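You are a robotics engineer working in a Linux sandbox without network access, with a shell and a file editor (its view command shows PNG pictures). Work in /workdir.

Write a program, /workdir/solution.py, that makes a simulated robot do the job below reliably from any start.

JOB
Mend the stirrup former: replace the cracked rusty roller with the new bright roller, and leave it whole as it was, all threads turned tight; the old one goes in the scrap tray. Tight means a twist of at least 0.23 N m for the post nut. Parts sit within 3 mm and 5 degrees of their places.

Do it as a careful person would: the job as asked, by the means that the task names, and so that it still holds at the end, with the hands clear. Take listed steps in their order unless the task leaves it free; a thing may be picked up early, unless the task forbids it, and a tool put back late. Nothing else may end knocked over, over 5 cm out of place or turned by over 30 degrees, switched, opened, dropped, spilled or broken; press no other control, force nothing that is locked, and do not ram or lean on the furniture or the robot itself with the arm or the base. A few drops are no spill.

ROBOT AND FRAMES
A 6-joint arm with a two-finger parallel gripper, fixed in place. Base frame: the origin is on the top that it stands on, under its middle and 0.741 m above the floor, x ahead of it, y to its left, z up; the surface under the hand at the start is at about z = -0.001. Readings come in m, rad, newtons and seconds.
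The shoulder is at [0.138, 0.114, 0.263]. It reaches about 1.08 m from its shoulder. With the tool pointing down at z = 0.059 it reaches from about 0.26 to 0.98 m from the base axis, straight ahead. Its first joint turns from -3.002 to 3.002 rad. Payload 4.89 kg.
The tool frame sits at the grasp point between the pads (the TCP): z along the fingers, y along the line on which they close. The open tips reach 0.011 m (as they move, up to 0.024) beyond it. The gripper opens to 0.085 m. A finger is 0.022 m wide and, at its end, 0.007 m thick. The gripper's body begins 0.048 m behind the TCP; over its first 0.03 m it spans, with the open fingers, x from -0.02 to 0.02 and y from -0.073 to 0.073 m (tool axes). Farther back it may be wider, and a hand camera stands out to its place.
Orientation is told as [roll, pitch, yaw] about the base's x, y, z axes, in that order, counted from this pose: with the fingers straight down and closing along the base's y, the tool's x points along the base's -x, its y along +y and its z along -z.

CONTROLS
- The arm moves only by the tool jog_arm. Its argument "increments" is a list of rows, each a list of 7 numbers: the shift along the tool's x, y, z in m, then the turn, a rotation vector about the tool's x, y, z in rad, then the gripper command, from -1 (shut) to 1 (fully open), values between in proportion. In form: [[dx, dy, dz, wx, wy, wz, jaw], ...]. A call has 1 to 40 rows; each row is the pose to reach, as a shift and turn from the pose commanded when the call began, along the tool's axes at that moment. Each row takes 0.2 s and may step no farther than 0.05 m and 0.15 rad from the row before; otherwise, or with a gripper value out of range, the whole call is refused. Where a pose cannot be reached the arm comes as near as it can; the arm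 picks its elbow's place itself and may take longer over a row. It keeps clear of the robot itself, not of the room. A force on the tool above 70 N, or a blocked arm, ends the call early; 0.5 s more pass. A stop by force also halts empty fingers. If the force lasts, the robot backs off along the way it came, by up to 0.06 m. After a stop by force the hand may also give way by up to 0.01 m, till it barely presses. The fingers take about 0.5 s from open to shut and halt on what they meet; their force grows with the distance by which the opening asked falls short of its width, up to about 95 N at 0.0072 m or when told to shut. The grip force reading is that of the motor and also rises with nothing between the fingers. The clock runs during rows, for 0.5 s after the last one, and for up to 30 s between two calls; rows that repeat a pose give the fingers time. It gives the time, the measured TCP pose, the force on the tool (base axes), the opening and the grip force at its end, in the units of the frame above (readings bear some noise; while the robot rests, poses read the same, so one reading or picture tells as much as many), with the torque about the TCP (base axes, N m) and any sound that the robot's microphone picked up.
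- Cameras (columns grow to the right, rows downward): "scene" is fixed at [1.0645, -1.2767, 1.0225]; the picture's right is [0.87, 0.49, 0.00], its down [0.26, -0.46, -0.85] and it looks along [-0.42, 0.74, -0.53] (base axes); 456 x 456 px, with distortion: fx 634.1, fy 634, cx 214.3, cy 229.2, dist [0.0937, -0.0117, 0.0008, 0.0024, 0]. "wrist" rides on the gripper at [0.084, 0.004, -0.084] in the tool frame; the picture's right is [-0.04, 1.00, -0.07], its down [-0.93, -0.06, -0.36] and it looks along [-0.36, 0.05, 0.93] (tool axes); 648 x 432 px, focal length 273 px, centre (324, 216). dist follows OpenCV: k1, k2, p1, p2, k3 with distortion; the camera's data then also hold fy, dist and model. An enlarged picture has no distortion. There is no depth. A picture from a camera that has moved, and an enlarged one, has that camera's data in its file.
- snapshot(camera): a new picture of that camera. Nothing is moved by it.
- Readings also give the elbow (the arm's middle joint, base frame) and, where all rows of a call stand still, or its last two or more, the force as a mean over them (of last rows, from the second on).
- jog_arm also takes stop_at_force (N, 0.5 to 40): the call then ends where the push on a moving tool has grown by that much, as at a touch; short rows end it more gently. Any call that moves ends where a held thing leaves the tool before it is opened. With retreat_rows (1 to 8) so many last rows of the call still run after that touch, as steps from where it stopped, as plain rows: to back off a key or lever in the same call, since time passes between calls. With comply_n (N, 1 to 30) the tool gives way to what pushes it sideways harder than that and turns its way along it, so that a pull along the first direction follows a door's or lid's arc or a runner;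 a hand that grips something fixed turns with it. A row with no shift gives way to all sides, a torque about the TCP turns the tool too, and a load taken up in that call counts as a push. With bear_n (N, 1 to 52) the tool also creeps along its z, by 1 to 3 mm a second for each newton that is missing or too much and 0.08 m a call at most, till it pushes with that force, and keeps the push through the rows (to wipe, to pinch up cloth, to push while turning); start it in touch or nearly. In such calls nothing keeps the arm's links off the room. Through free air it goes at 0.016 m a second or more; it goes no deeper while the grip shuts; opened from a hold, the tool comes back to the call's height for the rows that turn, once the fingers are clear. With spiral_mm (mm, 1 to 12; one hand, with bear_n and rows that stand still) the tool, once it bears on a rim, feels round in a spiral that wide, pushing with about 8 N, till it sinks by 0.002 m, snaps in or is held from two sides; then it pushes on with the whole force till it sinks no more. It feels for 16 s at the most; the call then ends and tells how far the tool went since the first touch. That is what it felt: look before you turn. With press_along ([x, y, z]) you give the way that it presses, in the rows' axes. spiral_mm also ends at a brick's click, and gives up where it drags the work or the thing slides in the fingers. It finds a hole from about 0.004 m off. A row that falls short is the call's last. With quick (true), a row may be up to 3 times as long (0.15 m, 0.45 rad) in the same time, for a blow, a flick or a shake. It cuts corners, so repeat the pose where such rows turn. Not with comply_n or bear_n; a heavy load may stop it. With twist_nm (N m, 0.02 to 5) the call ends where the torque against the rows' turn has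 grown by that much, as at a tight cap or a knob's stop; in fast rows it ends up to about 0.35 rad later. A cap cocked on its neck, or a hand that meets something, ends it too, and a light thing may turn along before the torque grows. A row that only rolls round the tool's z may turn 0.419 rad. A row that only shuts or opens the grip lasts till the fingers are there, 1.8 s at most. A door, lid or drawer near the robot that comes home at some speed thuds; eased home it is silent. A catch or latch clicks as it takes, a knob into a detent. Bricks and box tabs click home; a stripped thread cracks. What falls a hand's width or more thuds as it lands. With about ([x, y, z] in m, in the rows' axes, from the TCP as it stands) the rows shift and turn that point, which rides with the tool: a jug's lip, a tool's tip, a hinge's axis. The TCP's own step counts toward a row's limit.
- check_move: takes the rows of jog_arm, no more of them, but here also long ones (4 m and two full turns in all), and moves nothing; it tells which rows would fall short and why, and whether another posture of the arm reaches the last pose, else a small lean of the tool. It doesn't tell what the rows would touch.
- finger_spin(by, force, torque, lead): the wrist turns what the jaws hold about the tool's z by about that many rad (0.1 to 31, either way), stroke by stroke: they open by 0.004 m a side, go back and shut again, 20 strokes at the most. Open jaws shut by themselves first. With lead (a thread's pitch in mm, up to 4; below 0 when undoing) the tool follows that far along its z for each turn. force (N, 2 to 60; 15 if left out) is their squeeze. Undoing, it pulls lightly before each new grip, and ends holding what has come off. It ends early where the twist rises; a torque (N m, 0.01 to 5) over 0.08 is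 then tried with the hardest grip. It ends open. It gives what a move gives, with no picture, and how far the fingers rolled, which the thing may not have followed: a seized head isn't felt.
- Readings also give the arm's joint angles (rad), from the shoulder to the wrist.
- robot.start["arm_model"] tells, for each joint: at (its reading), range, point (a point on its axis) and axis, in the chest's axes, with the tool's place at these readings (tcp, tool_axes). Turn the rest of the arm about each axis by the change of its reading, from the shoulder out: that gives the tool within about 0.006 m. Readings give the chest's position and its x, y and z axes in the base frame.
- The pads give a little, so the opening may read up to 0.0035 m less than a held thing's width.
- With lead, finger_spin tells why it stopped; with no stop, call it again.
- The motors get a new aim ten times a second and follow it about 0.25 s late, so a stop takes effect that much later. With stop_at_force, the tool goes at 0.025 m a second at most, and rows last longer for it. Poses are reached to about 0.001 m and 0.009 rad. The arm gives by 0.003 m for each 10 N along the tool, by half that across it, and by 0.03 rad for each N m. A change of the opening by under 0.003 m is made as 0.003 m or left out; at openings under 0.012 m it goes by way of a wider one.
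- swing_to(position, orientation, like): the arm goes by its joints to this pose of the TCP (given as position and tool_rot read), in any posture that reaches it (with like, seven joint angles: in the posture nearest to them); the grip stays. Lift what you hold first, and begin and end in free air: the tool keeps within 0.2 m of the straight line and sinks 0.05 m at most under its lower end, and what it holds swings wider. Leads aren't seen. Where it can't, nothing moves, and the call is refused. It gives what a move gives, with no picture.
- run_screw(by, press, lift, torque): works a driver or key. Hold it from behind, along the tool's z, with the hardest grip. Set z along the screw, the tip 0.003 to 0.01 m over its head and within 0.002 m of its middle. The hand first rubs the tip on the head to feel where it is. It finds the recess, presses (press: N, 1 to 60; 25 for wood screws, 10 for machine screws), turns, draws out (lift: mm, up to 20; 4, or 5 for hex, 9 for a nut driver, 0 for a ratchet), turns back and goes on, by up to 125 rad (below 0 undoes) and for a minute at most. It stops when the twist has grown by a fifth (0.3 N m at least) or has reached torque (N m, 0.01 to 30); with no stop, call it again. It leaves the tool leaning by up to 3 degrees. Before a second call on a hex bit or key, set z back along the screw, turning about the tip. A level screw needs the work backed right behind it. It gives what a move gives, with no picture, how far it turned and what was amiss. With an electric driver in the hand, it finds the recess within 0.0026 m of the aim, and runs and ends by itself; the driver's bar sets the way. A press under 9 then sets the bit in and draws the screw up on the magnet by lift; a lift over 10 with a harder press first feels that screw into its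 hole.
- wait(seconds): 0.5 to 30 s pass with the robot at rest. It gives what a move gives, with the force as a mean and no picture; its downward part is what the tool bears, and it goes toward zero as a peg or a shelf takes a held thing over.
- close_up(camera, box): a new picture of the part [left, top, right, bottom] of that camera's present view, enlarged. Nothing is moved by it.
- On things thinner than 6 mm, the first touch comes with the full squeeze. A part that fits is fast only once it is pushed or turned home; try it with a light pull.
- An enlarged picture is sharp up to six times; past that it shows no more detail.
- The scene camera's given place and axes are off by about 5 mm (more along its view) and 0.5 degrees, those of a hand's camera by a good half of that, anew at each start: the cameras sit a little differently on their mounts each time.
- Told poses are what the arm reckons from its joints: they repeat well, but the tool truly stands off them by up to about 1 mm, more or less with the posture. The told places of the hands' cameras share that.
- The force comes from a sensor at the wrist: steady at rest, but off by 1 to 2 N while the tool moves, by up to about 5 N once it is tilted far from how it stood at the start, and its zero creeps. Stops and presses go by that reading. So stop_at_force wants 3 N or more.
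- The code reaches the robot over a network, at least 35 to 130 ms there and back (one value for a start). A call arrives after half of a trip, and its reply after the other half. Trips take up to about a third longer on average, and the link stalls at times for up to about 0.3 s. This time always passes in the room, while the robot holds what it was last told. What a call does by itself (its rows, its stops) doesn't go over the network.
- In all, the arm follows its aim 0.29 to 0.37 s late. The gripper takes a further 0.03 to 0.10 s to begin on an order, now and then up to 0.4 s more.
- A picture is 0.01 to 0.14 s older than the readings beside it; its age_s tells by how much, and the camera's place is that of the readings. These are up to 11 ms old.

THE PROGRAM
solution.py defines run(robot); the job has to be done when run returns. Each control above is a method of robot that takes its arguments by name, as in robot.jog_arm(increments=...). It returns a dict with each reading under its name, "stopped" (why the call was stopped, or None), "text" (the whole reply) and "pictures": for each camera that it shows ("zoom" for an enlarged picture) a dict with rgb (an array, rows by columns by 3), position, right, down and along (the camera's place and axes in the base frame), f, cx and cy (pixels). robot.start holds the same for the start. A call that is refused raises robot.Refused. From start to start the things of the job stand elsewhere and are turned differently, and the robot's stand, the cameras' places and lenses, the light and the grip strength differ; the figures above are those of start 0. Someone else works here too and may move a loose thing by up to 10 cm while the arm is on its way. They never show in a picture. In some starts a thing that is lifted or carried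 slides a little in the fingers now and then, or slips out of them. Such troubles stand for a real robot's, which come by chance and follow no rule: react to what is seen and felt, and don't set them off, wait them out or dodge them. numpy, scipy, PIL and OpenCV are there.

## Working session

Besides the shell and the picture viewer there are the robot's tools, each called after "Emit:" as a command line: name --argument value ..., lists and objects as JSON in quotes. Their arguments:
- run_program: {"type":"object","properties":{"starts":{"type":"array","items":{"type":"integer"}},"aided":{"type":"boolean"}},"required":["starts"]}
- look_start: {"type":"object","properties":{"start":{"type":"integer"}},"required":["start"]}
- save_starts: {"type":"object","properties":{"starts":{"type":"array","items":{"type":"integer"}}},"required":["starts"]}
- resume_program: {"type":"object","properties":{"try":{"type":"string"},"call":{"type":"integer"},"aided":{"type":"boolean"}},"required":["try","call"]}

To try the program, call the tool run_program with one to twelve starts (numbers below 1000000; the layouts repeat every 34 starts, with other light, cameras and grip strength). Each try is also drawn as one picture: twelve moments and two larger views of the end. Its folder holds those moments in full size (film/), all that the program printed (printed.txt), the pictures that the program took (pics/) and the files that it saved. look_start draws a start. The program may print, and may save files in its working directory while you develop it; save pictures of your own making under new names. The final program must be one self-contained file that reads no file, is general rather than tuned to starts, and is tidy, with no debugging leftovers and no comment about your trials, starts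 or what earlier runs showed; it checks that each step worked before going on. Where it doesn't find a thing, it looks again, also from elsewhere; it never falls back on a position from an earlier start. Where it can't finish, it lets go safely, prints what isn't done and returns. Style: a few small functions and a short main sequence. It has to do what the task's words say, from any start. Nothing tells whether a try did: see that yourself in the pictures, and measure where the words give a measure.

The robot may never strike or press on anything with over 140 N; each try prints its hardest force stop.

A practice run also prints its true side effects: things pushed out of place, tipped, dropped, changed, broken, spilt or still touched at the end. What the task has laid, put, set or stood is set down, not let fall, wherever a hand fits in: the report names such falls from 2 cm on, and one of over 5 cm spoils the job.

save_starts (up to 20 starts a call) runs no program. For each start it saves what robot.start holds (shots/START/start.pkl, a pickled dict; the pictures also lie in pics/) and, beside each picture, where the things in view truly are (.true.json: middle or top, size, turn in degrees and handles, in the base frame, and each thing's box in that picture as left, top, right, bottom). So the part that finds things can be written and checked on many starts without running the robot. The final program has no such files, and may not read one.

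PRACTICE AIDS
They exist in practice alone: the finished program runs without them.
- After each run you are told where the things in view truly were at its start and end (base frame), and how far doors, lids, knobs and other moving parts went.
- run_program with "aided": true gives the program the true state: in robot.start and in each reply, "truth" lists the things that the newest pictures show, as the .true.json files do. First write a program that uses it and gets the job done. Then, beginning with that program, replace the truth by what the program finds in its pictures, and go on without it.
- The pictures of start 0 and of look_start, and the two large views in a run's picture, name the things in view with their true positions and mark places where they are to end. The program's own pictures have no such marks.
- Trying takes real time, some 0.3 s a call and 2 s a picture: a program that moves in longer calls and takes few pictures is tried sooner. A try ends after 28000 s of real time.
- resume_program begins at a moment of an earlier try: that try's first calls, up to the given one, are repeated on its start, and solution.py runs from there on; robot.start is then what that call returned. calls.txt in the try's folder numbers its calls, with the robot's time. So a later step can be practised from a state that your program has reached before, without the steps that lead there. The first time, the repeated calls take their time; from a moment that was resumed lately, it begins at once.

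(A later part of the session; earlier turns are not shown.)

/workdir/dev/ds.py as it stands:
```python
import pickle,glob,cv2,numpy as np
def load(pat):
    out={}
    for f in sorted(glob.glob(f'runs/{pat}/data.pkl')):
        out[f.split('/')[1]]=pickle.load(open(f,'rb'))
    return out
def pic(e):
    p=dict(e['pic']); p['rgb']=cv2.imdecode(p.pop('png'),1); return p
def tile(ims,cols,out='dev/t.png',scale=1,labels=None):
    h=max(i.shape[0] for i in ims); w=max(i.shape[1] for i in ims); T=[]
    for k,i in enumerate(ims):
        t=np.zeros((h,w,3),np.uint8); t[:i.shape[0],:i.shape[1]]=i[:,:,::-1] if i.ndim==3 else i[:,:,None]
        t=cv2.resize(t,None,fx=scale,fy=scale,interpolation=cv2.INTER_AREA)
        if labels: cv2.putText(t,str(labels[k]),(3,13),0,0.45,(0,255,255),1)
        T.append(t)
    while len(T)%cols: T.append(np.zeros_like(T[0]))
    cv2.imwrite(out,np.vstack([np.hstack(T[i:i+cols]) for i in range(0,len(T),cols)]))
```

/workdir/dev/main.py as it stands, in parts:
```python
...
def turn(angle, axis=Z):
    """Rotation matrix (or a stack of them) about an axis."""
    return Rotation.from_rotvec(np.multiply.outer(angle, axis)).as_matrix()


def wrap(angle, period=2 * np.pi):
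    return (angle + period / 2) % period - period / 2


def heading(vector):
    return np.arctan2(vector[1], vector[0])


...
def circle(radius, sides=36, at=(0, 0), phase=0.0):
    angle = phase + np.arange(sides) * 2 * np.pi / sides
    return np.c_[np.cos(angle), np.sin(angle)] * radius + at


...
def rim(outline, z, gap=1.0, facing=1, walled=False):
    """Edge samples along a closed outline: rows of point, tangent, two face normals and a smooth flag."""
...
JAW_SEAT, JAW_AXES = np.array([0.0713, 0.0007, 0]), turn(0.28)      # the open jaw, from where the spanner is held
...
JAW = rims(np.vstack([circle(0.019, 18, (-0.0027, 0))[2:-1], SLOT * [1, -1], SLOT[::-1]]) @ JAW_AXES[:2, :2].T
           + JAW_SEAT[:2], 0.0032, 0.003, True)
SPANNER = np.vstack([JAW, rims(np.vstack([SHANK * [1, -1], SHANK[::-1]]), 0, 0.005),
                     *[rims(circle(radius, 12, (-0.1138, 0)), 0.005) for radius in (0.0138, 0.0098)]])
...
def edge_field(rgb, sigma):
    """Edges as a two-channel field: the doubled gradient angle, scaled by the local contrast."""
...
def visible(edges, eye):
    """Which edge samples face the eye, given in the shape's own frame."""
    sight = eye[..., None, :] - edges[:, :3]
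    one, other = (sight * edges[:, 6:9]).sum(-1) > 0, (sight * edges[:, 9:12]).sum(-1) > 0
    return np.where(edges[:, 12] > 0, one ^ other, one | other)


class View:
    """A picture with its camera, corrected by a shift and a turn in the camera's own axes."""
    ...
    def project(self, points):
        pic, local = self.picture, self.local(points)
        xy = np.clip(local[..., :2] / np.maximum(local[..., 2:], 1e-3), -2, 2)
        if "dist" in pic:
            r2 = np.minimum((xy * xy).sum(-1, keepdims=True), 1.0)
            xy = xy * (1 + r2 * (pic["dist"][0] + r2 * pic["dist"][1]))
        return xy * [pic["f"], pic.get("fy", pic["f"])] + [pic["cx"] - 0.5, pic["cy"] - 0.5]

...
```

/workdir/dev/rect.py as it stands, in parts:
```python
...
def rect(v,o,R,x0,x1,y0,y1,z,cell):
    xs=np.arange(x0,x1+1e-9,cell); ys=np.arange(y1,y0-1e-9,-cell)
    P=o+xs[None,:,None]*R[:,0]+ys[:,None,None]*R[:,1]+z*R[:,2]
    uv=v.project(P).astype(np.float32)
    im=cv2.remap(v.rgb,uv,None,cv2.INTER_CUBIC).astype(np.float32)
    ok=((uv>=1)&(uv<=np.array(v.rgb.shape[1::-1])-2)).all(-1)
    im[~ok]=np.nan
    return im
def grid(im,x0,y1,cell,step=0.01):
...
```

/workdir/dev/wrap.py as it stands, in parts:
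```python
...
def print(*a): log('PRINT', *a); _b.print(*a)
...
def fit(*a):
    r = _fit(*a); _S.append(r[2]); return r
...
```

```bash
cd /workdir && sed -n 440,490p dev/main.py; cat dev/t_det.py; cat dev/rect.py; cat dev/x_span.py | head -80
```

```text
    # ------------------------------------------------------------ finding

    def find_former(self):
        """Look down on the reddest places of the scene, one after another, until the former is among them."""
        self.travel(self.hand.pose, HIGH)
        scores, points = redness(View(self.robot.snapshot(camera="scene")["pictures"]["scene"]))
        while scores.max() >= 0:
            spot = points[np.unravel_index(scores.argmax(), scores.shape)]
            scores[flat_size(points - spot) < 0.2] = -1
            self.front = easy_yaw(spot)
            self.hover(spot, HIGH)
            view = self.hand.look(spot, 0.4)
            place, axes, score = max((fit([view], FORMER, *guess, 0.004, True)
                                      for guess in propose(view, FORMER, self.former.stances, spot, 0.2, 0.003)),
                                     key=lambda pose: pose[2])
            if score > 0.4:
                self.former.place, self.former.axes = place, axes
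                self.post, self.front = place, heading(axes[:, 0]) + np.pi / 2
                return
        raise Setback("the former was not found")

    def calibrate(self):
        """Correct the camera by views of the collar from all round; then take the post's axis from the nut."""
        hand, outside = self.hand, COLLAR[flat_size(COLLAR) > 0.01]
        views, places, place, hand.mount = [], [], self.over(self.post, COLLAR_SEAT), np.zeros(6)
        for height, swing in (0.22, 0), (0.135, -2), (0.135, 0), (0.135, 2):
            self.travel(self.post, height, easy_yaw(self.post) + swing)
            views.append(hand.look(place, 0.04))
            place, _, score = fit(views[-1:], outside, *propose(views[-1], outside, [np.eye(3)], place, 0.02, 0.001)[0],
                                  0.0015, True)
            if score < SEEN:
                raise Setback("the collar was not seen on the post")
            places.append(place)
        hand.mount, self.collar.place = solve_mount(views, places)
        views = [View(view.picture, hand.mount) for view in views[1:]]
        guess = propose(views[0], NUT, swivels(6, np.pi / 3), self.collar.place + 0.01 * Z, 0.004, 0.0005)[0]
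        self.nut.place, self.nut.axes, score = fit(views, NUT, *guess, 0.0006, True)
        if score < SEEN:
            raise Setback("the nut was not seen on the post")
        self.post = np.r_[self.nut.place[:2], self.collar.place[2] - COLLAR_SEAT]
        self.gauge_height(views[0].axes @ Z)

    def gauge_height(self, camera_up):
        """Touch the collar on both sides of the nut, and shift all that was seen to the height felt."""
        hand = self.hand
        hand.opening = 0.026
        reach = COLLAR_SEAT + self.collar.half + tip_reach(hand.opening)
        self.travel(self.post, reach + 0.02, self.choose_grasp(self.nut, self.nut.place, self.nut.axes)[0])
        if not hand.feel(self.over(self.post, reach - 0.018)):
            raise Setback("the collar was not felt")
import sys,time; sys.path.insert(0,'dev')
from rect import *
from models import *
np.set_printoptions(precision=2,suppress=True,linewidth=200)
def yaws(n,period=2*np.pi): return turn(np.arange(n)*period/n)
def test(name,edges,tag,orient,cell,half,z,cal=True,off=0):
    print('==',name,tag,len(edges))
    for k,E in D.items():
        m,o,R,T=frame(k); e=[e for e in E if e['tag']==tag][0]
        v=View(pic(e),m if cal else np.zeros(6)); t=time.time()
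        mid=np.array(e['pos'])*[1,1,0]+Z*(z+(o[2] if cal else -0.004))
        C=propose(v,edges,mid,half,orient,cell,3); t1=time.time()-t
        F=[fit([v],edges,p,A,shifts(cell,X,Y)+turns(0.06,Z),cell) for p,A,s in C]
        tt=(e['truth'] if name in e['truth'] else T)[name]; tr=np.array(tt['centre'])+off*turn(np.radians(tt['yaw']))[:,0]
        print(k[4:].ljust(8),' '.join('%5.1fmm %.2f>%.2f |'%(np.linalg.norm((f[0]-tr)[:2])*1e3,c[2],f[2]) for c,f in zip(C,F)),'yaw %.0f'%np.degrees(wrap(heading(F[0][1][:,0])-np.radians(tt['yaw']))),'d %.2f'%np.abs(tr-mid)[:2].max(),'%.1f %.1f s'%(t1,time.time()-t))
if __name__=='__main__':
    test('brass collar',FORMER_EDGES,'over',yaws(72),0.003,0.18,0,False)
    test('scrap tray',TRAY_EDGES,'over2',yaws(36,np.pi),0.003,0.25,0.0175)
import sys; sys.path.insert(0,'dev')
from ds import *; from vision import *
CAL=pickle.load(open('dev/cal.pkl','rb'))
D={**load('009_*'),**load('010_*'),**load('012_*')}
def rect(v,o,R,x0,x1,y0,y1,z,cell):
    xs=np.arange(x0,x1+1e-9,cell); ys=np.arange(y1,y0-1e-9,-cell)
    P=o+xs[None,:,None]*R[:,0]+ys[:,None,None]*R[:,1]+z*R[:,2]
    uv=v.project(P).astype(np.float32)
    im=cv2.remap(v.rgb,uv,None,cv2.INTER_CUBIC).astype(np.float32)
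    ok=((uv>=1)&(uv<=np.array(v.rgb.shape[1::-1])-2)).all(-1)
    im[~ok]=np.nan
    return im
def grid(im,x0,y1,cell,step=0.01):
    im=np.ascontiguousarray(np.nan_to_num(im).clip(0,255).astype(np.uint8)); h,w=im.shape[:2]
    for k in range(int(np.ceil(x0/step-1e-6)),1000):
        u=int(round((k*step-x0)/cell))
        if u>=w: break
        im[:,u]=im[:,u]*0.7+np.array([0,60,70])*(1.0 if k%5==0 else 0.4)
        if k%2==0: cv2.putText(im,str(int(round(k*step*1000))),(u-8,10),0,0.33,(255,255,0),1)
    for k in range(int(np.floor(y1/step+1e-6)),-1000,-1):
        v=int(round((y1-k*step)/cell))
        if v>=h: break
        im[v]=im[v]*0.7+np.array([0,60,70])*(1.0 if k%5==0 else 0.4)
        if k%2==0: cv2.putText(im,str(int(round(k*step*1000))),(0,v+4),0,0.33,(255,255,0),1)
    return im
def frame(k):
    m,c,T=CAL[k]; return m,c-Z*0.070,turn(np.radians(T['brass collar']['yaw'])),T
from hand import *
def run(robot):
    h=Hand(robot); h.move(h.at*[1,1,0]+Z*0.33)
    robot.snapshot(camera='scene')
    T=TRUTH; z0=T['bright roller']['foot_top_z'][0]
    c=np.array(T['post nut']['centre']); s=T['combination spanner']; sp=np.array(s['centre']); sy=np.radians(s['yaw']); u=turn(sy)[:,0]; n=turn(sy)[:,1]
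    h.move(sp*[1,1,0]+Z*0.33,sy+np.pi/2)
    # side views
    h.move(sp-n*0.03+Z*0.09,sy+np.pi/2,-0.6); robot.snapshot(camera='wrist')
    h.move(sp-n*0.0+u*0.08+Z*0.07,sy+np.pi/2,-0.5); robot.snapshot(camera='wrist'); robot.close_up(camera='wrist',box=[162,108,486,324])
    h.move(sp+Z*0.15,sy+np.pi)
    g=sp+u*0.02; h.opening=0.04
    h.move(g+Z*0.08); robot.snapshot(camera='wrist')
    z=z0+0.0165+tip_reach(0.017)
    h.move(g*[1,1,0]+Z*(z+0.015)); h.feel(g*[1,1,0]+Z*z); h.grip(0)
    h.move(h.pose[:3]+Z*0.09,step=0.015); robot.snapshot(camera='wrist'); log(T['combination spanner'])
    robot.close_up(camera='wrist',box=[204,0,444,160])
```

View /workdir/start0/pics/000_scene.png

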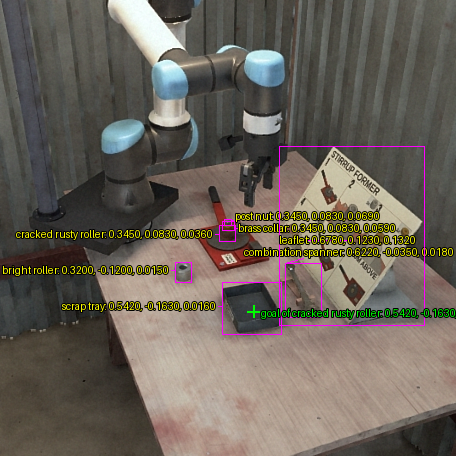

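```bash
cd /workdir && cat > dev/lay.py <<'E'
import json,glob,numpy as np
for s in range(0,54):
    T={}
    for f in glob.glob(f'shots/{s}/**/*.true.json',recursive=True):
        j=json.load(open(f))
        L=j if isinstance(j,list) else j.get('things',j.get('truth',[]))
        for t in L: T[t['name']]=t
    if 'brass collar' not in T: print(s,list(T)); continue
    c=T['brass collar']; y=np.radians(c['yaw']); R=np.array([[np.cos(y),-np.sin(y)],[np.sin(y),np.cos(y)]]); o=np.array(c['centre'][:2])
    def f(n):
        if n not in T: return '     --      '
        p=(np.array(T[n]['centre'][:2])-o)@R*1e3
        return '%4d %4d %4d'%(p[0],p[1],(T[n]['yaw']-c['yaw']+180)%360-180)
    b=(-o)@R*1e3
    print(s,'post %.3f %.3f yaw %4d | base %4d %4d'%(*o,c['yaw'],*b),'| roller',f('bright roller'),'| tray',f('scrap tray'),'| span',f('combination spanner'),'| leaf',f('leaflet'), T.get('combination spanner',{}).get('tilt'), '%.4f'%(T['combination spanner']['centre'][2]-c['centre'][2]+0.06) if 'combination spanner' in T else '')
E
python3 dev/lay.py; cat shots/0/pics/*scene.true.json | head -c 3000
```

```text
0 post 0.345 0.083 yaw  -40 | base -210 -285 | roller  111 -171  -78 | tray  309  -61   -5 | span  288   87   -9 | leaf  229  244   -2 2 0.0190
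1 post 0.439 -0.054 yaw  -40 | base -371 -240 | roller  182  -23   97 | tray      --       | span      --       | leaf  203  277   -7 None 
2 post 0.418 -0.053 yaw  -43 | base -341 -246 | roller  161  -55  173 | tray  323 -138    9 | span  280   77    0 | leaf  151  338   -2 2 0.0180
3 post 0.363 -0.589 yaw   95 | base  618  310 | roller  167  -80  148 | tray  348  -88   -1 | span      --       | leaf      --       None 
4 post 0.361 -0.128 yaw  -43 | base -351 -152 | roller  111 -125  176 | tray  269 -138 -136 | span  237   82   15 | leaf  100  254    0 2 0.0180
5 post 0.346 -0.587 yaw   96 | base  619  282 | roller  230  -44  -15 | tray  220 -179   11 | span  304   86  -17 | leaf    7  329   -6 2 0.0190
6 post 0.314 -0.204 yaw  -52 | base -354 -121 | roller   90 -118   92 | tray  326  -54  -13 | span  292   92   10 | leaf   78  292  -15 2 0.0190
7 post 0.421 -0.029 yaw  -48 | base -303 -293 | roller  175  -46 -163 | tray      --       | span      --       | leaf  236  287   16 None 
8 post 0.343 -0.076 yaw  -49 | base -282 -209 | roller  199  -93 -180 | tray  319  -32    0 | span  279   80    1 | leaf  171  291   12 2 0.0190
9 post 0.623 -0.081 yaw -176 | base  615 -124 | roller  205  -54  -25 | tray  133 -217  -77 | span      --       | leaf      --       None 
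10 post 0.402 -0.078 yaw  -40 | base -358 -198 | roller  136 -136   75 | tray      --       | span  278   81    1 | leaf  107  242    1 2 0.0190
11 post 0.313 -0.610 yaw   91 | base  615  302 | roller  126 -174  -77 | tray  318  -55    9 | span  283   92  -12 | leaf   62  289  -13 2 0.0180
12 post 0.430 -0.063 yaw  -50 | base -324 -288 | roller  222   16  -58 | tray  252 -138  -14 | span      --       | leaf      --       None 
13 post 0.431 -0.053 yaw  -45 | base -342 -267 | roller  207 -140   20 | tray      --       | span      --       | leaf      --       None 
14 post 0.287 0.596 yaw  -91 | base  600 -276 | roller  -12 -141   92 | tray      --       | span      --       | leaf      --       None 
15 post 0.323 -0.098 yaw  -45 | base -297 -159 | roller  147 -124  169 | tray  341 -144   13 | span  280   79    0 | leaf  172  289   -2 2 0.0180
16 post 0.357 -0.025 yaw  -48 | base -257 -248 | roller   61 -146  129 | tray      --       | span      --       | leaf   33  334   -2 None 
17 post 0.398 -0.108 yaw  -38 | base -380 -159 | roller  199  -49  104 | tray      --       | span  280   78    0 | leaf  132  305  -11 2 0.0190
18 post 0.415 -0.034 yaw  -45 | base -317 -269 | roller   51 -156   46 | tray  221  -94  153 | span  280   82    1 | leaf  206  282   -1 2 0.0180
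19 post 0.305 -0.117 yaw  -44 | base -300 -127 | roller  195  -71   95 | tray      --       | span  280   81    1 | leaf   92  262    1 2 0.0190
20 post 0.306 -0.137 yaw  -46 | base -311 -124 | roller  180  -25 -147 | tray  356  -49  -35 | span  290   89  -12 | leaf      --       2 0.0180
21 post 0.401 -0.067 yaw  -45 | base -330 -236 | roller  107 -161 -147 | tray  292  -39  -39 | span      --       | leaf      --       None 
22 post 0.293 -0.370 yaw  -89 | base -375 -286 | roller  187 -158    9 | tray  319  -63  -44 | span  279   81    1 | leaf      --       2 0.0190
23 post 0.364 -0.566 yaw   95 | base  595  313 | roller   91 -155 -134 | tray      --       | span      --       | leaf   56  236   -5 None 
24 post 0.469 -0.027 yaw  -42 | base -366 -293 | roller  208  -19 -110 | tray  332 -107  -16 | span  280   78    0 | leaf    9  252   -7 2 0.0180
25 post 0.416 -0.062 yaw  -44 | base -342 -244 | roller  172 -172  -59 | tray      --       | span      --       | leaf      --       None 
26 post 0.405 -0.063 yaw  -47 | base -322 -253 | roller   46  139  -58 | tray  308 -108   14 | span      --       | leaf      --       None 
27 post 0.410 -0.012 yaw  -40 | base -321 -254 | roller  199  -80  173 | tray      --       | span  297   62    4 | leaf   72  232   -1 2 0.0190
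28 post 0.229 0.605 yaw -135 | base  589  265 | roller   57 -155 -108 | tray      --       | span      --       | leaf   84  272    3 None 
29 post 0.370 -0.111 yaw  -41 | base -352 -158 | roller  135 -139  156 | tray  275 -121  -39 | span  281   77    0 | leaf      --       2 0.0190
30 post 0.450 0.007 yaw  -38 | base -350 -282 | roller  178  -23   91 | tray      --       | span      --       | leaf  241  286    9 None 
31 post 0.466 -0.022 yaw  -42 | base -361 -295 | roller   98 -118  150 | tray  245  -42   -9 | span  279   82    1 | leaf      --       2 0.0190
32 post 0.364 -0.579 yaw   94 | base  602  322 | roller  182   -5 -171 | tray  211 -155    0 | span  279   80    1 | leaf  143  316    4 2 0.0190
33 post 0.292 -0.176 yaw  -50 | base -322 -110 | roller  160 -147   90 | tray  293 -124  154 | span  280   79    0 | leaf      --       2 0.0190
34 post 0.345 0.083 yaw  -40 | base -210 -285 | roller  111 -171  -78 | tray  309  -61   -5 | span  288   87   -9 | leaf  229  244   -2 2 0.0190
35 post 0.439 -0.054 yaw  -40 | base -371 -240 | roller  182  -23   97 | tray  238 -165   -8 | span  315   88  -22 | leaf  203  277   -7 2 0.0180
36 post 0.418 -0.053 yaw  -43 | base -341 -246 | roller  161  -55  173 | tray      --       | span  280   77    0 | leaf  151  338   -2 2 0.0180
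37 post 0.363 -0.589 yaw   95 | base  618  310 | roller  167  -80  148 | tray  348  -88   -1 | span  233   86   30 | leaf  160  300    3 2 0.0180
38 post 0.361 -0.129 yaw  -43 | base -351 -151 | roller  110 -124  176 | tray  269 -137 -136 | span  236   83   15 | leaf  100  254    0 2 0.0180
39 post 0.345 -0.587 yaw   96 | base  619  281 | roller  230  -44  -15 | tray  220 -179   11 | span  304   86  -17 | leaf      --       2 0.0190
40 post 0.314 -0.204 yaw  -52 | base -354 -121 | roller   90 -118   92 | tray  326  -54  -13 | span  292   92   10 | leaf   78  292  -15 2 0.0190
41 post 0.421 -0.029 yaw  -48 | base -303 -293 | roller  175  -46 -163 | tray  319  -34    3 | span  256   73   31 | leaf  236  287   16 2 0.0180
42 post 0.343 -0.076 yaw  -49 | base -282 -209 | roller  199  -93 -180 | tray  319  -32    0 | span  279   80    1 | leaf  171  291   12 2 0.0190
43 post 0.623 -0.081 yaw -176 | base  615 -124 | roller  205  -54  -25 | tray  133 -217  -77 | span  280   78    0 | leaf      --       2 0.0190
44 post 0.402 -0.078 yaw  -40 | base -358 -198 | roller  136 -136   75 | tray  283 -122  -33 | span  278   81    1 | leaf  107  242    1 2 0.0190
45 post 0.313 -0.610 yaw   91 | base  615  302 | roller  126 -174  -77 | tray  318  -55    9 | span  283   92  -12 | leaf   62  289  -13 2 0.0180
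46 post 0.430 -0.063 yaw  -50 | base -324 -288 | roller  222   16  -58 | tray  252 -138  -14 | span      --       | leaf      --       None 
47 post 0.431 -0.053 yaw  -45 | base -342 -267 | roller  207 -140   20 | tray  330  -60  -39 | span      --       | leaf      --       None 
48 post 0.287 0.596 yaw  -91 | base  600 -276 | roller  -12 -141   92 | tray  215  -48  -59 | span      --       | leaf      --       None 
49 post 0.323 -0.098 yaw  -45 | base -297 -159 | roller  146 -123  169 | tray  341 -144   13 | span  280   79    0 | leaf      --       2 0.0180
50 post 0.357 -0.025 yaw  -48 | base -257 -248 | roller   61 -146  129 | tray  205 -118   27 | span      --       | leaf      --       None 
51 post 0.398 -0.108 yaw  -38 | base -380 -159 | roller  199  -49  104 | tray      --       | span  280   78    0 | leaf  132  305  -11 2 0.0190
52 post 0.415 -0.034 yaw  -45 | base -317 -269 | roller   51 -156   46 | tray  221  -94  153 | span      --       | leaf      --       None 
53 post 0.305 -0.117 yaw  -44 | base -300 -127 | roller  195  -71   95 | tray      --       | span  280   81    1 | leaf   92  262    1 2 0.0190
{"time_s": 0.0, "things": [{"name": "bright roller", "centre": [0.32, -0.12, 0.015], "size": [0.046, 0.046, 0.032], "yaw": -118.0, "tilt": 0, "foot_top_z": [-0.001, 0.031], "box": [175, 262, 191, 282]}, {"name": "brass collar", "centre": [0.345, 0.083, 0.059], "size": [0.036, 0.036, 0.012], "yaw": -40.0, "tilt": 0, "foot_top_z": [0.053, 0.065], "box": [222, 221, 234, 230]}, {"name": "post nut", "centre": [0.345, 0.083, 0.069], "size": [0.017, 0.02, 0.008], "yaw": -40.0, "tilt": 0, "foot_top_z": [0.065, 0.073], "box": [224, 219, 231, 225]}, {"name": "cracked rusty roller", "centre": [0.345, 0.083, 0.036], "size": [0.046, 0.046, 0.032], "yaw": -40.0, "tilt":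 0, "foot_top_z": [0.02, 0.052], "box": [219, 225, 235, 241]}, {"name": "mend tray", "top": [0.542, -0.163, 0.003], "size": [0.134, 0.104], "yaw": -45.0}, {"name": "scrap tray", "centre": [0.542, -0.163, 0.016], "size": [0.14, 0.11, 0.035], "yaw": -45.0, "tilt": 0, "foot_top_z": [-0.001, 0.034], "box": [222, 282, 281, 334]}, {"name": "combination spanner", "centre": [0.622, -0.035, 0.018], "size": [0.215, 0.039, 0.011], "yaw": -49.0, "tilt": 2, "foot_top_z": [0.011, 0.024], "handles": [[0.622, -0.036, 0.018]], "box": [285, 263, 321, 317]}, {"name": "leaflet", "centre": [0.678, 0.123, 0.132], "size": [0.42, 0.193, 0.265], "yaw": -42.0, "tilt": 0, "foot_top_z": [-0.001, 0.264], "box": [279, 146, 424, 325]}]}
```

```bash
cd /workdir && cat > dev/t_sp.py <<'E'
import sys; sys.path.insert(0,'dev')
from ds import *
import main as M
from main import *
CAL=pickle.load(open('dev/cal.pkl','rb'))
D={**load('009_*'),**load('010_*'),**load('012_*')}
for k,E in D.items():
    print(k,k in CAL,[(e['tag']) for e in E if e['tag'] in('spanner','ring','jaw','over2')], [ (np.round(e['pos'],3).tolist(),e['pic']['f']) for e in E if e['tag'] in ('spanner','jaw')])
E
python3 dev/t_sp.py
```

```text
009_start1 True ['over2'] []
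009_start14 True ['over2'] []
009_start26 True ['over2'] []
009_start3 True ['over2'] []
009_start5 True ['over2'] []
009_start9 True ['over2'] []
010_start1 True ['over2'] []
010_start10 True ['over2'] []
010_start11 True ['over2'] []
010_start14 True ['over2'] []
010_start2 True ['over2'] []
010_start4 True ['over2'] []
010_start5 True ['over2'] []
010_start6 True ['over2'] []
010_start7 True ['over2'] []
010_start8 True ['over2'] []
012_start12 True ['over2', 'spanner', 'ring', 'jaw'] [([0.674, -0.212, 0.147], 545.0), ([0.674, -0.212, 0.147], 1529.1)]
012_start13 True ['over2', 'spanner', 'ring', 'jaw'] [([0.686, -0.192, 0.148], 553.0), ([0.686, -0.192, 0.148], 1482.4)]
012_start16 True ['over2', 'spanner', 'ring', 'jaw'] [([0.604, -0.202, 0.144], 549.4), ([0.604, -0.202, 0.144], 1457.5)]
012_start22 True ['over2', 'spanner', 'ring', 'jaw'] [([0.379, -0.647, 0.148], 544.2), ([0.379, -0.647, 0.148], 1549.5)]
012_start23 True ['over2', 'spanner', 'ring', 'jaw'] [([0.268, -0.305, 0.142], 537.7), ([0.268, -0.305, 0.142], 1582.4)]
012_start28 True ['over2', 'spanner', 'ring', 'jaw'] [([0.087, 0.35, 0.141], 542.5), ([0.087, 0.35, 0.141], 1441.7)]
012_start31 True ['over2', 'spanner', 'ring', 'jaw'] [([0.729, -0.148, 0.143], 537.6), ([0.729, -0.148, 0.143], 1605.3)]
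012_start42 True ['over2', 'spanner', 'ring', 'jaw'] [([0.587, -0.234, 0.147], 551.3), ([0.587, -0.234, 0.147], 1632.9)]
012_start5 True ['over2', 'spanner', 'ring', 'jaw'] [([0.228, -0.293, 0.144], 553.1), ([0.228, -0.293, 0.144], 1654.2)]
012_start76 True ['over2', 'spanner', 'ring', 'jaw'] [([0.587, -0.234, 0.147], 540.9), ([0.587, -0.234, 0.147], 1427.2)]
```

```bash
cd /workdir && cat > dev/t_sp.py <<'E'
import sys; sys.path.insert(0,'dev')
from ds import *
import main as M
from main import *
CAL=pickle.load(open('dev/cal.pkl','rb'))
D=load('012_*')
def draw(v,edges,place,axes,im=None,col=(0,255,0)):
    im=v.rgb.copy() if im is None else im
    sh=edges[visible(edges,(v.eye-place)@axes)]
    for u in v.project(place+sh[:,:3]@axes.T): cv2.circle(im,tuple(np.round(u*16).astype(int)),12,col,-1,cv2.LINE_AA,4)
    return im
if __name__=='__main__':
    ims=[]
    for k,E in list(D.items())[:6]:
        m=CAL[k][0]; e=[e for e in E if e['tag']=='spanner'][0]; v=View(pic(e),m)
        ims.append(v.rgb[100:340])
    tile(ims,2)
E
python3 dev/t_sp.py
```

```text
(no output)
```

View /workdir/dev/t.png

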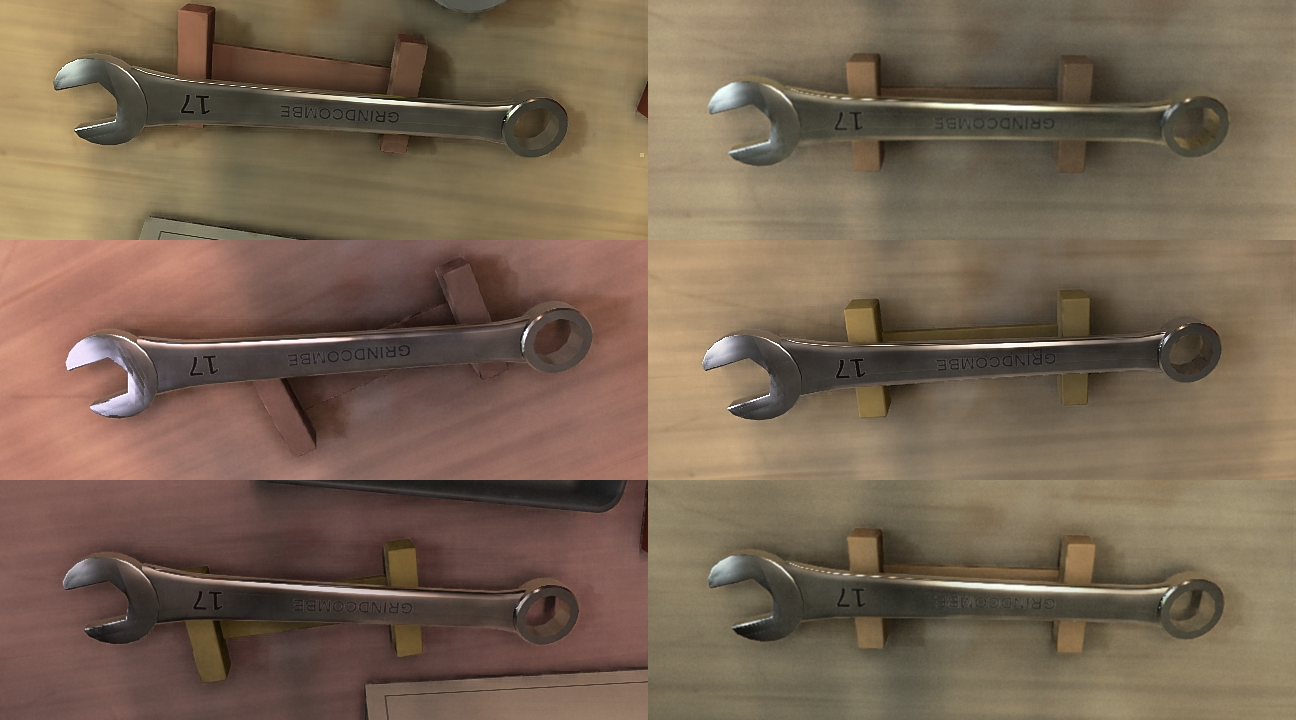

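```bash
cd /workdir && cat > dev/t_sp2.py <<'E'
from t_sp import *
np.set_printoptions(precision=2,suppress=True,linewidth=200)
ims=[]
for k,E in list(D.items()):
    m=CAL[k][0]; z0=CAL[k][1][2]-0.07
    e=[e for e in E if e['tag']=='spanner'][0]; v=View(pic(e),m)
    t=e['truth']['combination spanner']; A=turn(np.radians(t['yaw'])); c=np.array(t['centre'])+0.02*A[:,0]
    p,a,s=fit([v],SPANNER,c,A,0.002)
    print(k,(p-c)@A*1e3,'z',(p[2]-z0)*1e3,Rotation.from_matrix(A.T@a).as_rotvec()*57.3,'%.2f'%s,t['centre'],t['foot_top_z'],t['handles'])
    big=View(dict(v.picture,rgb=cv2.resize(v.rgb,None,fx=2,fy=2,interpolation=cv2.INTER_CUBIC),f=v.picture['f']*2,cx=v.picture['cx']*2,cy=v.picture['cy']*2),m)
    ims.append(draw(big,SPANNER,p,a)[260:600])
tile(ims[:3],1)
E
cd dev && cd .. && PYTHONPATH=dev python3 dev/t_sp2.py
```

```text
Traceback (most recent call last):
  File "/workdir/dev/t_sp2.py", line 1, in <module>
    from t_sp import *
  File "/workdir/dev/t_sp.py", line 2, in <module>
    from ds import *
  File "/workdir/dev/ds.py", line 1, in <module>
    import pickle,glob,cv2,numpy as np
ModuleNotFoundError: No module named 'cv2'
```

View /workdir/dev/t.png

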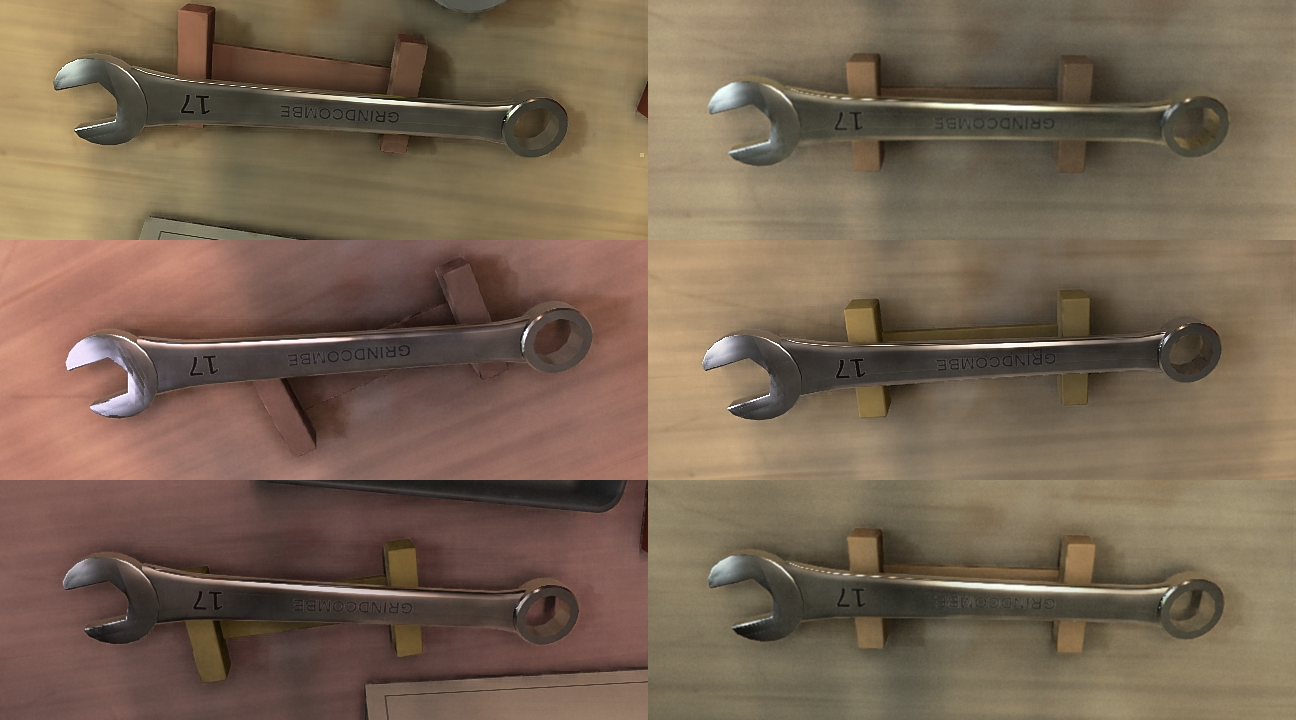

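```bash
cd /workdir && python3 dev/t_sp2.py
```

```text
012_start12 [ 1.21  2.14 -0.96] z 18.03556278323789 [ 0.95 -1.46 -1.74] 0.43 [0.674, -0.212, 0.016] [0.01, 0.022] [[0.674, -0.213, 0.016]]
012_start13 [-0.48 -0.2  -0.11] z 18.887860058854045 [-1.91 -1.34 -1.02] 0.43 [0.686, -0.193, 0.017] [0.011, 0.023] [[0.686, -0.194, 0.017]]
012_start16 [-0.44 -0.37 -0.48] z 18.52355360683409 [-3.58 -0.76 -0.39] 0.46 [0.605, -0.202, 0.013] [0.007, 0.019] [[0.605, -0.203, 0.013]]
012_start22 [-0.6   0.02  1.  ] z 19.99687136084517 [-2.5  -1.98 -1.34] 0.42 [0.379, -0.648, 0.017] [0.01, 0.023] [[0.379, -0.649, 0.017]]
012_start23 [-0.74  0.02  1.15] z 20.149681927220886 [-1.76 -1.57 -0.99] 0.46 [0.268, -0.305, 0.011] [0.004, 0.017] [[0.269, -0.304, 0.011]]
012_start28 [-0.62  0.6  -0.46] z 18.535034461011417 [ 4.49 -0.89 -0.45] 0.40 [0.087, 0.35, 0.01] [0.004, 0.016] [[0.086, 0.35, 0.01]]
012_start31 [ 0.04 -0.17  0.4 ] z 19.400443617492485 [-1.88 -1.2  -1.  ] 0.43 [0.729, -0.148, 0.012] [0.006, 0.018] [[0.729, -0.15, 0.012]]
012_start42 [-0.08 -0.96  0.37] z 19.370078532220056 [-2.41 -1.42 -1.11] 0.42 [0.587, -0.234, 0.016] [0.009, 0.022] [[0.587, -0.235, 0.016]]
012_start5 [ 0.61  0.07 -0.35] z 18.64872207895247 [ 0.59 -0.67 -0.19] 0.45 [0.228, -0.293, 0.013] [0.007, 0.019] [[0.229, -0.292, 0.013]]
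012_start76 [-0.7  -0.55  0.17] z 19.17194927978399 [-2.35 -1.43 -1.11] 0.43 [0.587, -0.234, 0.016] [0.009, 0.022] [[0.587, -0.235, 0.016]]
```

View /workdir/dev/t.png

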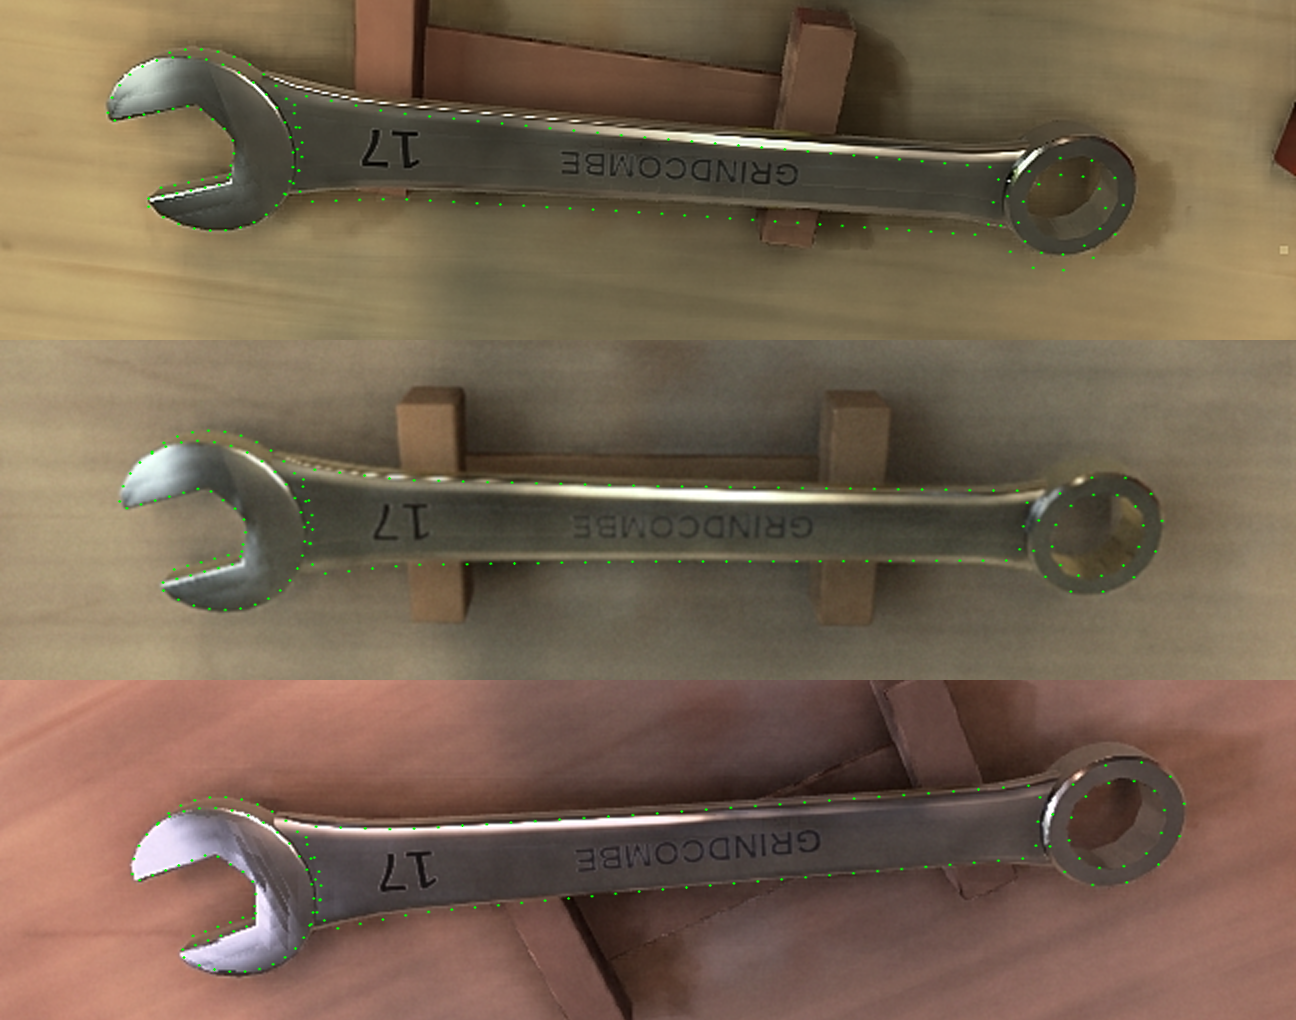

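```bash
cd /workdir && cat > dev/t_sp3.py <<'E'
from t_sp import *
import importlib, rect as RR
np.set_printoptions(precision=2,suppress=True,linewidth=200)
ims=[];J=[];G=[]
RING=np.vstack([rim(circle(r,24,(-0.1138,0)),0.005) for r in (0.0138,0.0098)])
TOP=JAW[JAW[:,2]>0]
for k,E in list(D.items()):
    m=CAL[k][0]; z0=CAL[k][1][2]-0.07
    V={e['tag']:View(pic(e),m) for e in E if e['tag'] in('spanner','jaw','ring')}
    e=[e for e in E if e['tag']=='spanner'][0]
    t=e['truth']['combination spanner']; A=turn(np.radians(t['yaw']-1))@turn(np.radians(-1.5),Y); c=np.array(t['centre'])+0.02*A[:,0]
    pj,aj,sj=fit([V['jaw']],TOP,c,A,0.001,True); pr,ar,sr=fit([V['ring']],RING,c,A,0.001,True)
    jc=pj+aj@(JAW_SEAT+[0,0,0.0032]); rc=pr+ar@[-0.1138,0,0.005]
    # pin to nominal heights along the line of sight
    eye=V['jaw'].eye
    jp=eye+(jc-eye)*(z0+0.025-eye[2])/(jc-eye)[2]; rp=eye+(rc-eye)*(z0+0.0218-eye[2])/(rc-eye)[2]
    print(k,'jaw top %.1f ring top %.1f'%((jc[2]-z0)*1e3,(rc[2]-z0)*1e3),'%.2f %.2f'%(sj,sr),'len %.1f'%(np.linalg.norm(jp-rp)*1e3),'yaw %.1f jawdir %.1f'%(np.degrees(wrap(heading(jp-rp)-np.radians(t['yaw']))),np.degrees(wrap(heading(aj@JAW_AXES[:,0])-heading(jp-rp)))))
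    R=turn(heading(jp-rp))
    J.append(RR.rect(V['jaw'],jp,R@JAW_AXES,-0.03,0.02,-0.024,0.024,0,0.0001)); G.append(RR.rect(V['ring'],rp,R,-0.02,0.03,-0.024,0.024,0,0.0001))
def en(L): 
    out=[]
    for i in L:
        f=np.linalg.norm(edge_field(np.nan_to_num(i).clip(0,255),1.5),axis=2); out.append(f)
    return np.dstack([np.mean(out,0)*400]*3)
tile([RR.grid(np.nanmean(J,0)*1.3,-0.03,0.024,0.0001,0.005),RR.grid(np.nanmean(G,0)*1.3,-0.02,0.024,0.0001,0.005),RR.grid(en(J),-0.03,0.024,0.0001,0.005),RR.grid(en(G),-0.02,0.024,0.0001,0.005)],2)
E
python3 dev/t_sp3.py 2>&1 | grep -v Warn
```

```text
012_start12 jaw top 23.2 ring top 17.1 0.60 0.61 len 184.8 yaw -0.3 jawdir 14.7
012_start13 jaw top 21.8 ring top 16.0 0.58 0.53 len 184.2 yaw -0.8 jawdir 14.8
012_start16 jaw top 25.2 ring top 16.4 0.62 0.59 len 184.0 yaw -0.3 jawdir 15.0
012_start22 jaw top 22.9 ring top 17.7 0.59 0.58 len 184.9 yaw -0.8 jawdir 14.6
012_start23 jaw top 23.8 ring top 17.3 0.58 0.54 len 184.7 yaw -0.8 jawdir 14.8
012_start28 jaw top 21.0 ring top 15.4 0.55 0.57 len 183.8 yaw -0.6 jawdir 14.3
012_start31 jaw top 22.4 ring top 16.9 0.58 0.55 len 184.5 yaw -0.9 jawdir 14.7
012_start42 jaw top 22.1 ring top 16.0 0.59 0.52 len 184.5 yaw -0.9 jawdir 14.9
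012_start5 jaw top 22.6 ring top 16.2 0.58 0.64 len 184.1 yaw -0.5 jawdir 14.6
012_start76 jaw top 22.8 ring top 16.1 0.58 0.56 len 184.4 yaw -0.8 jawdir 14.9
```

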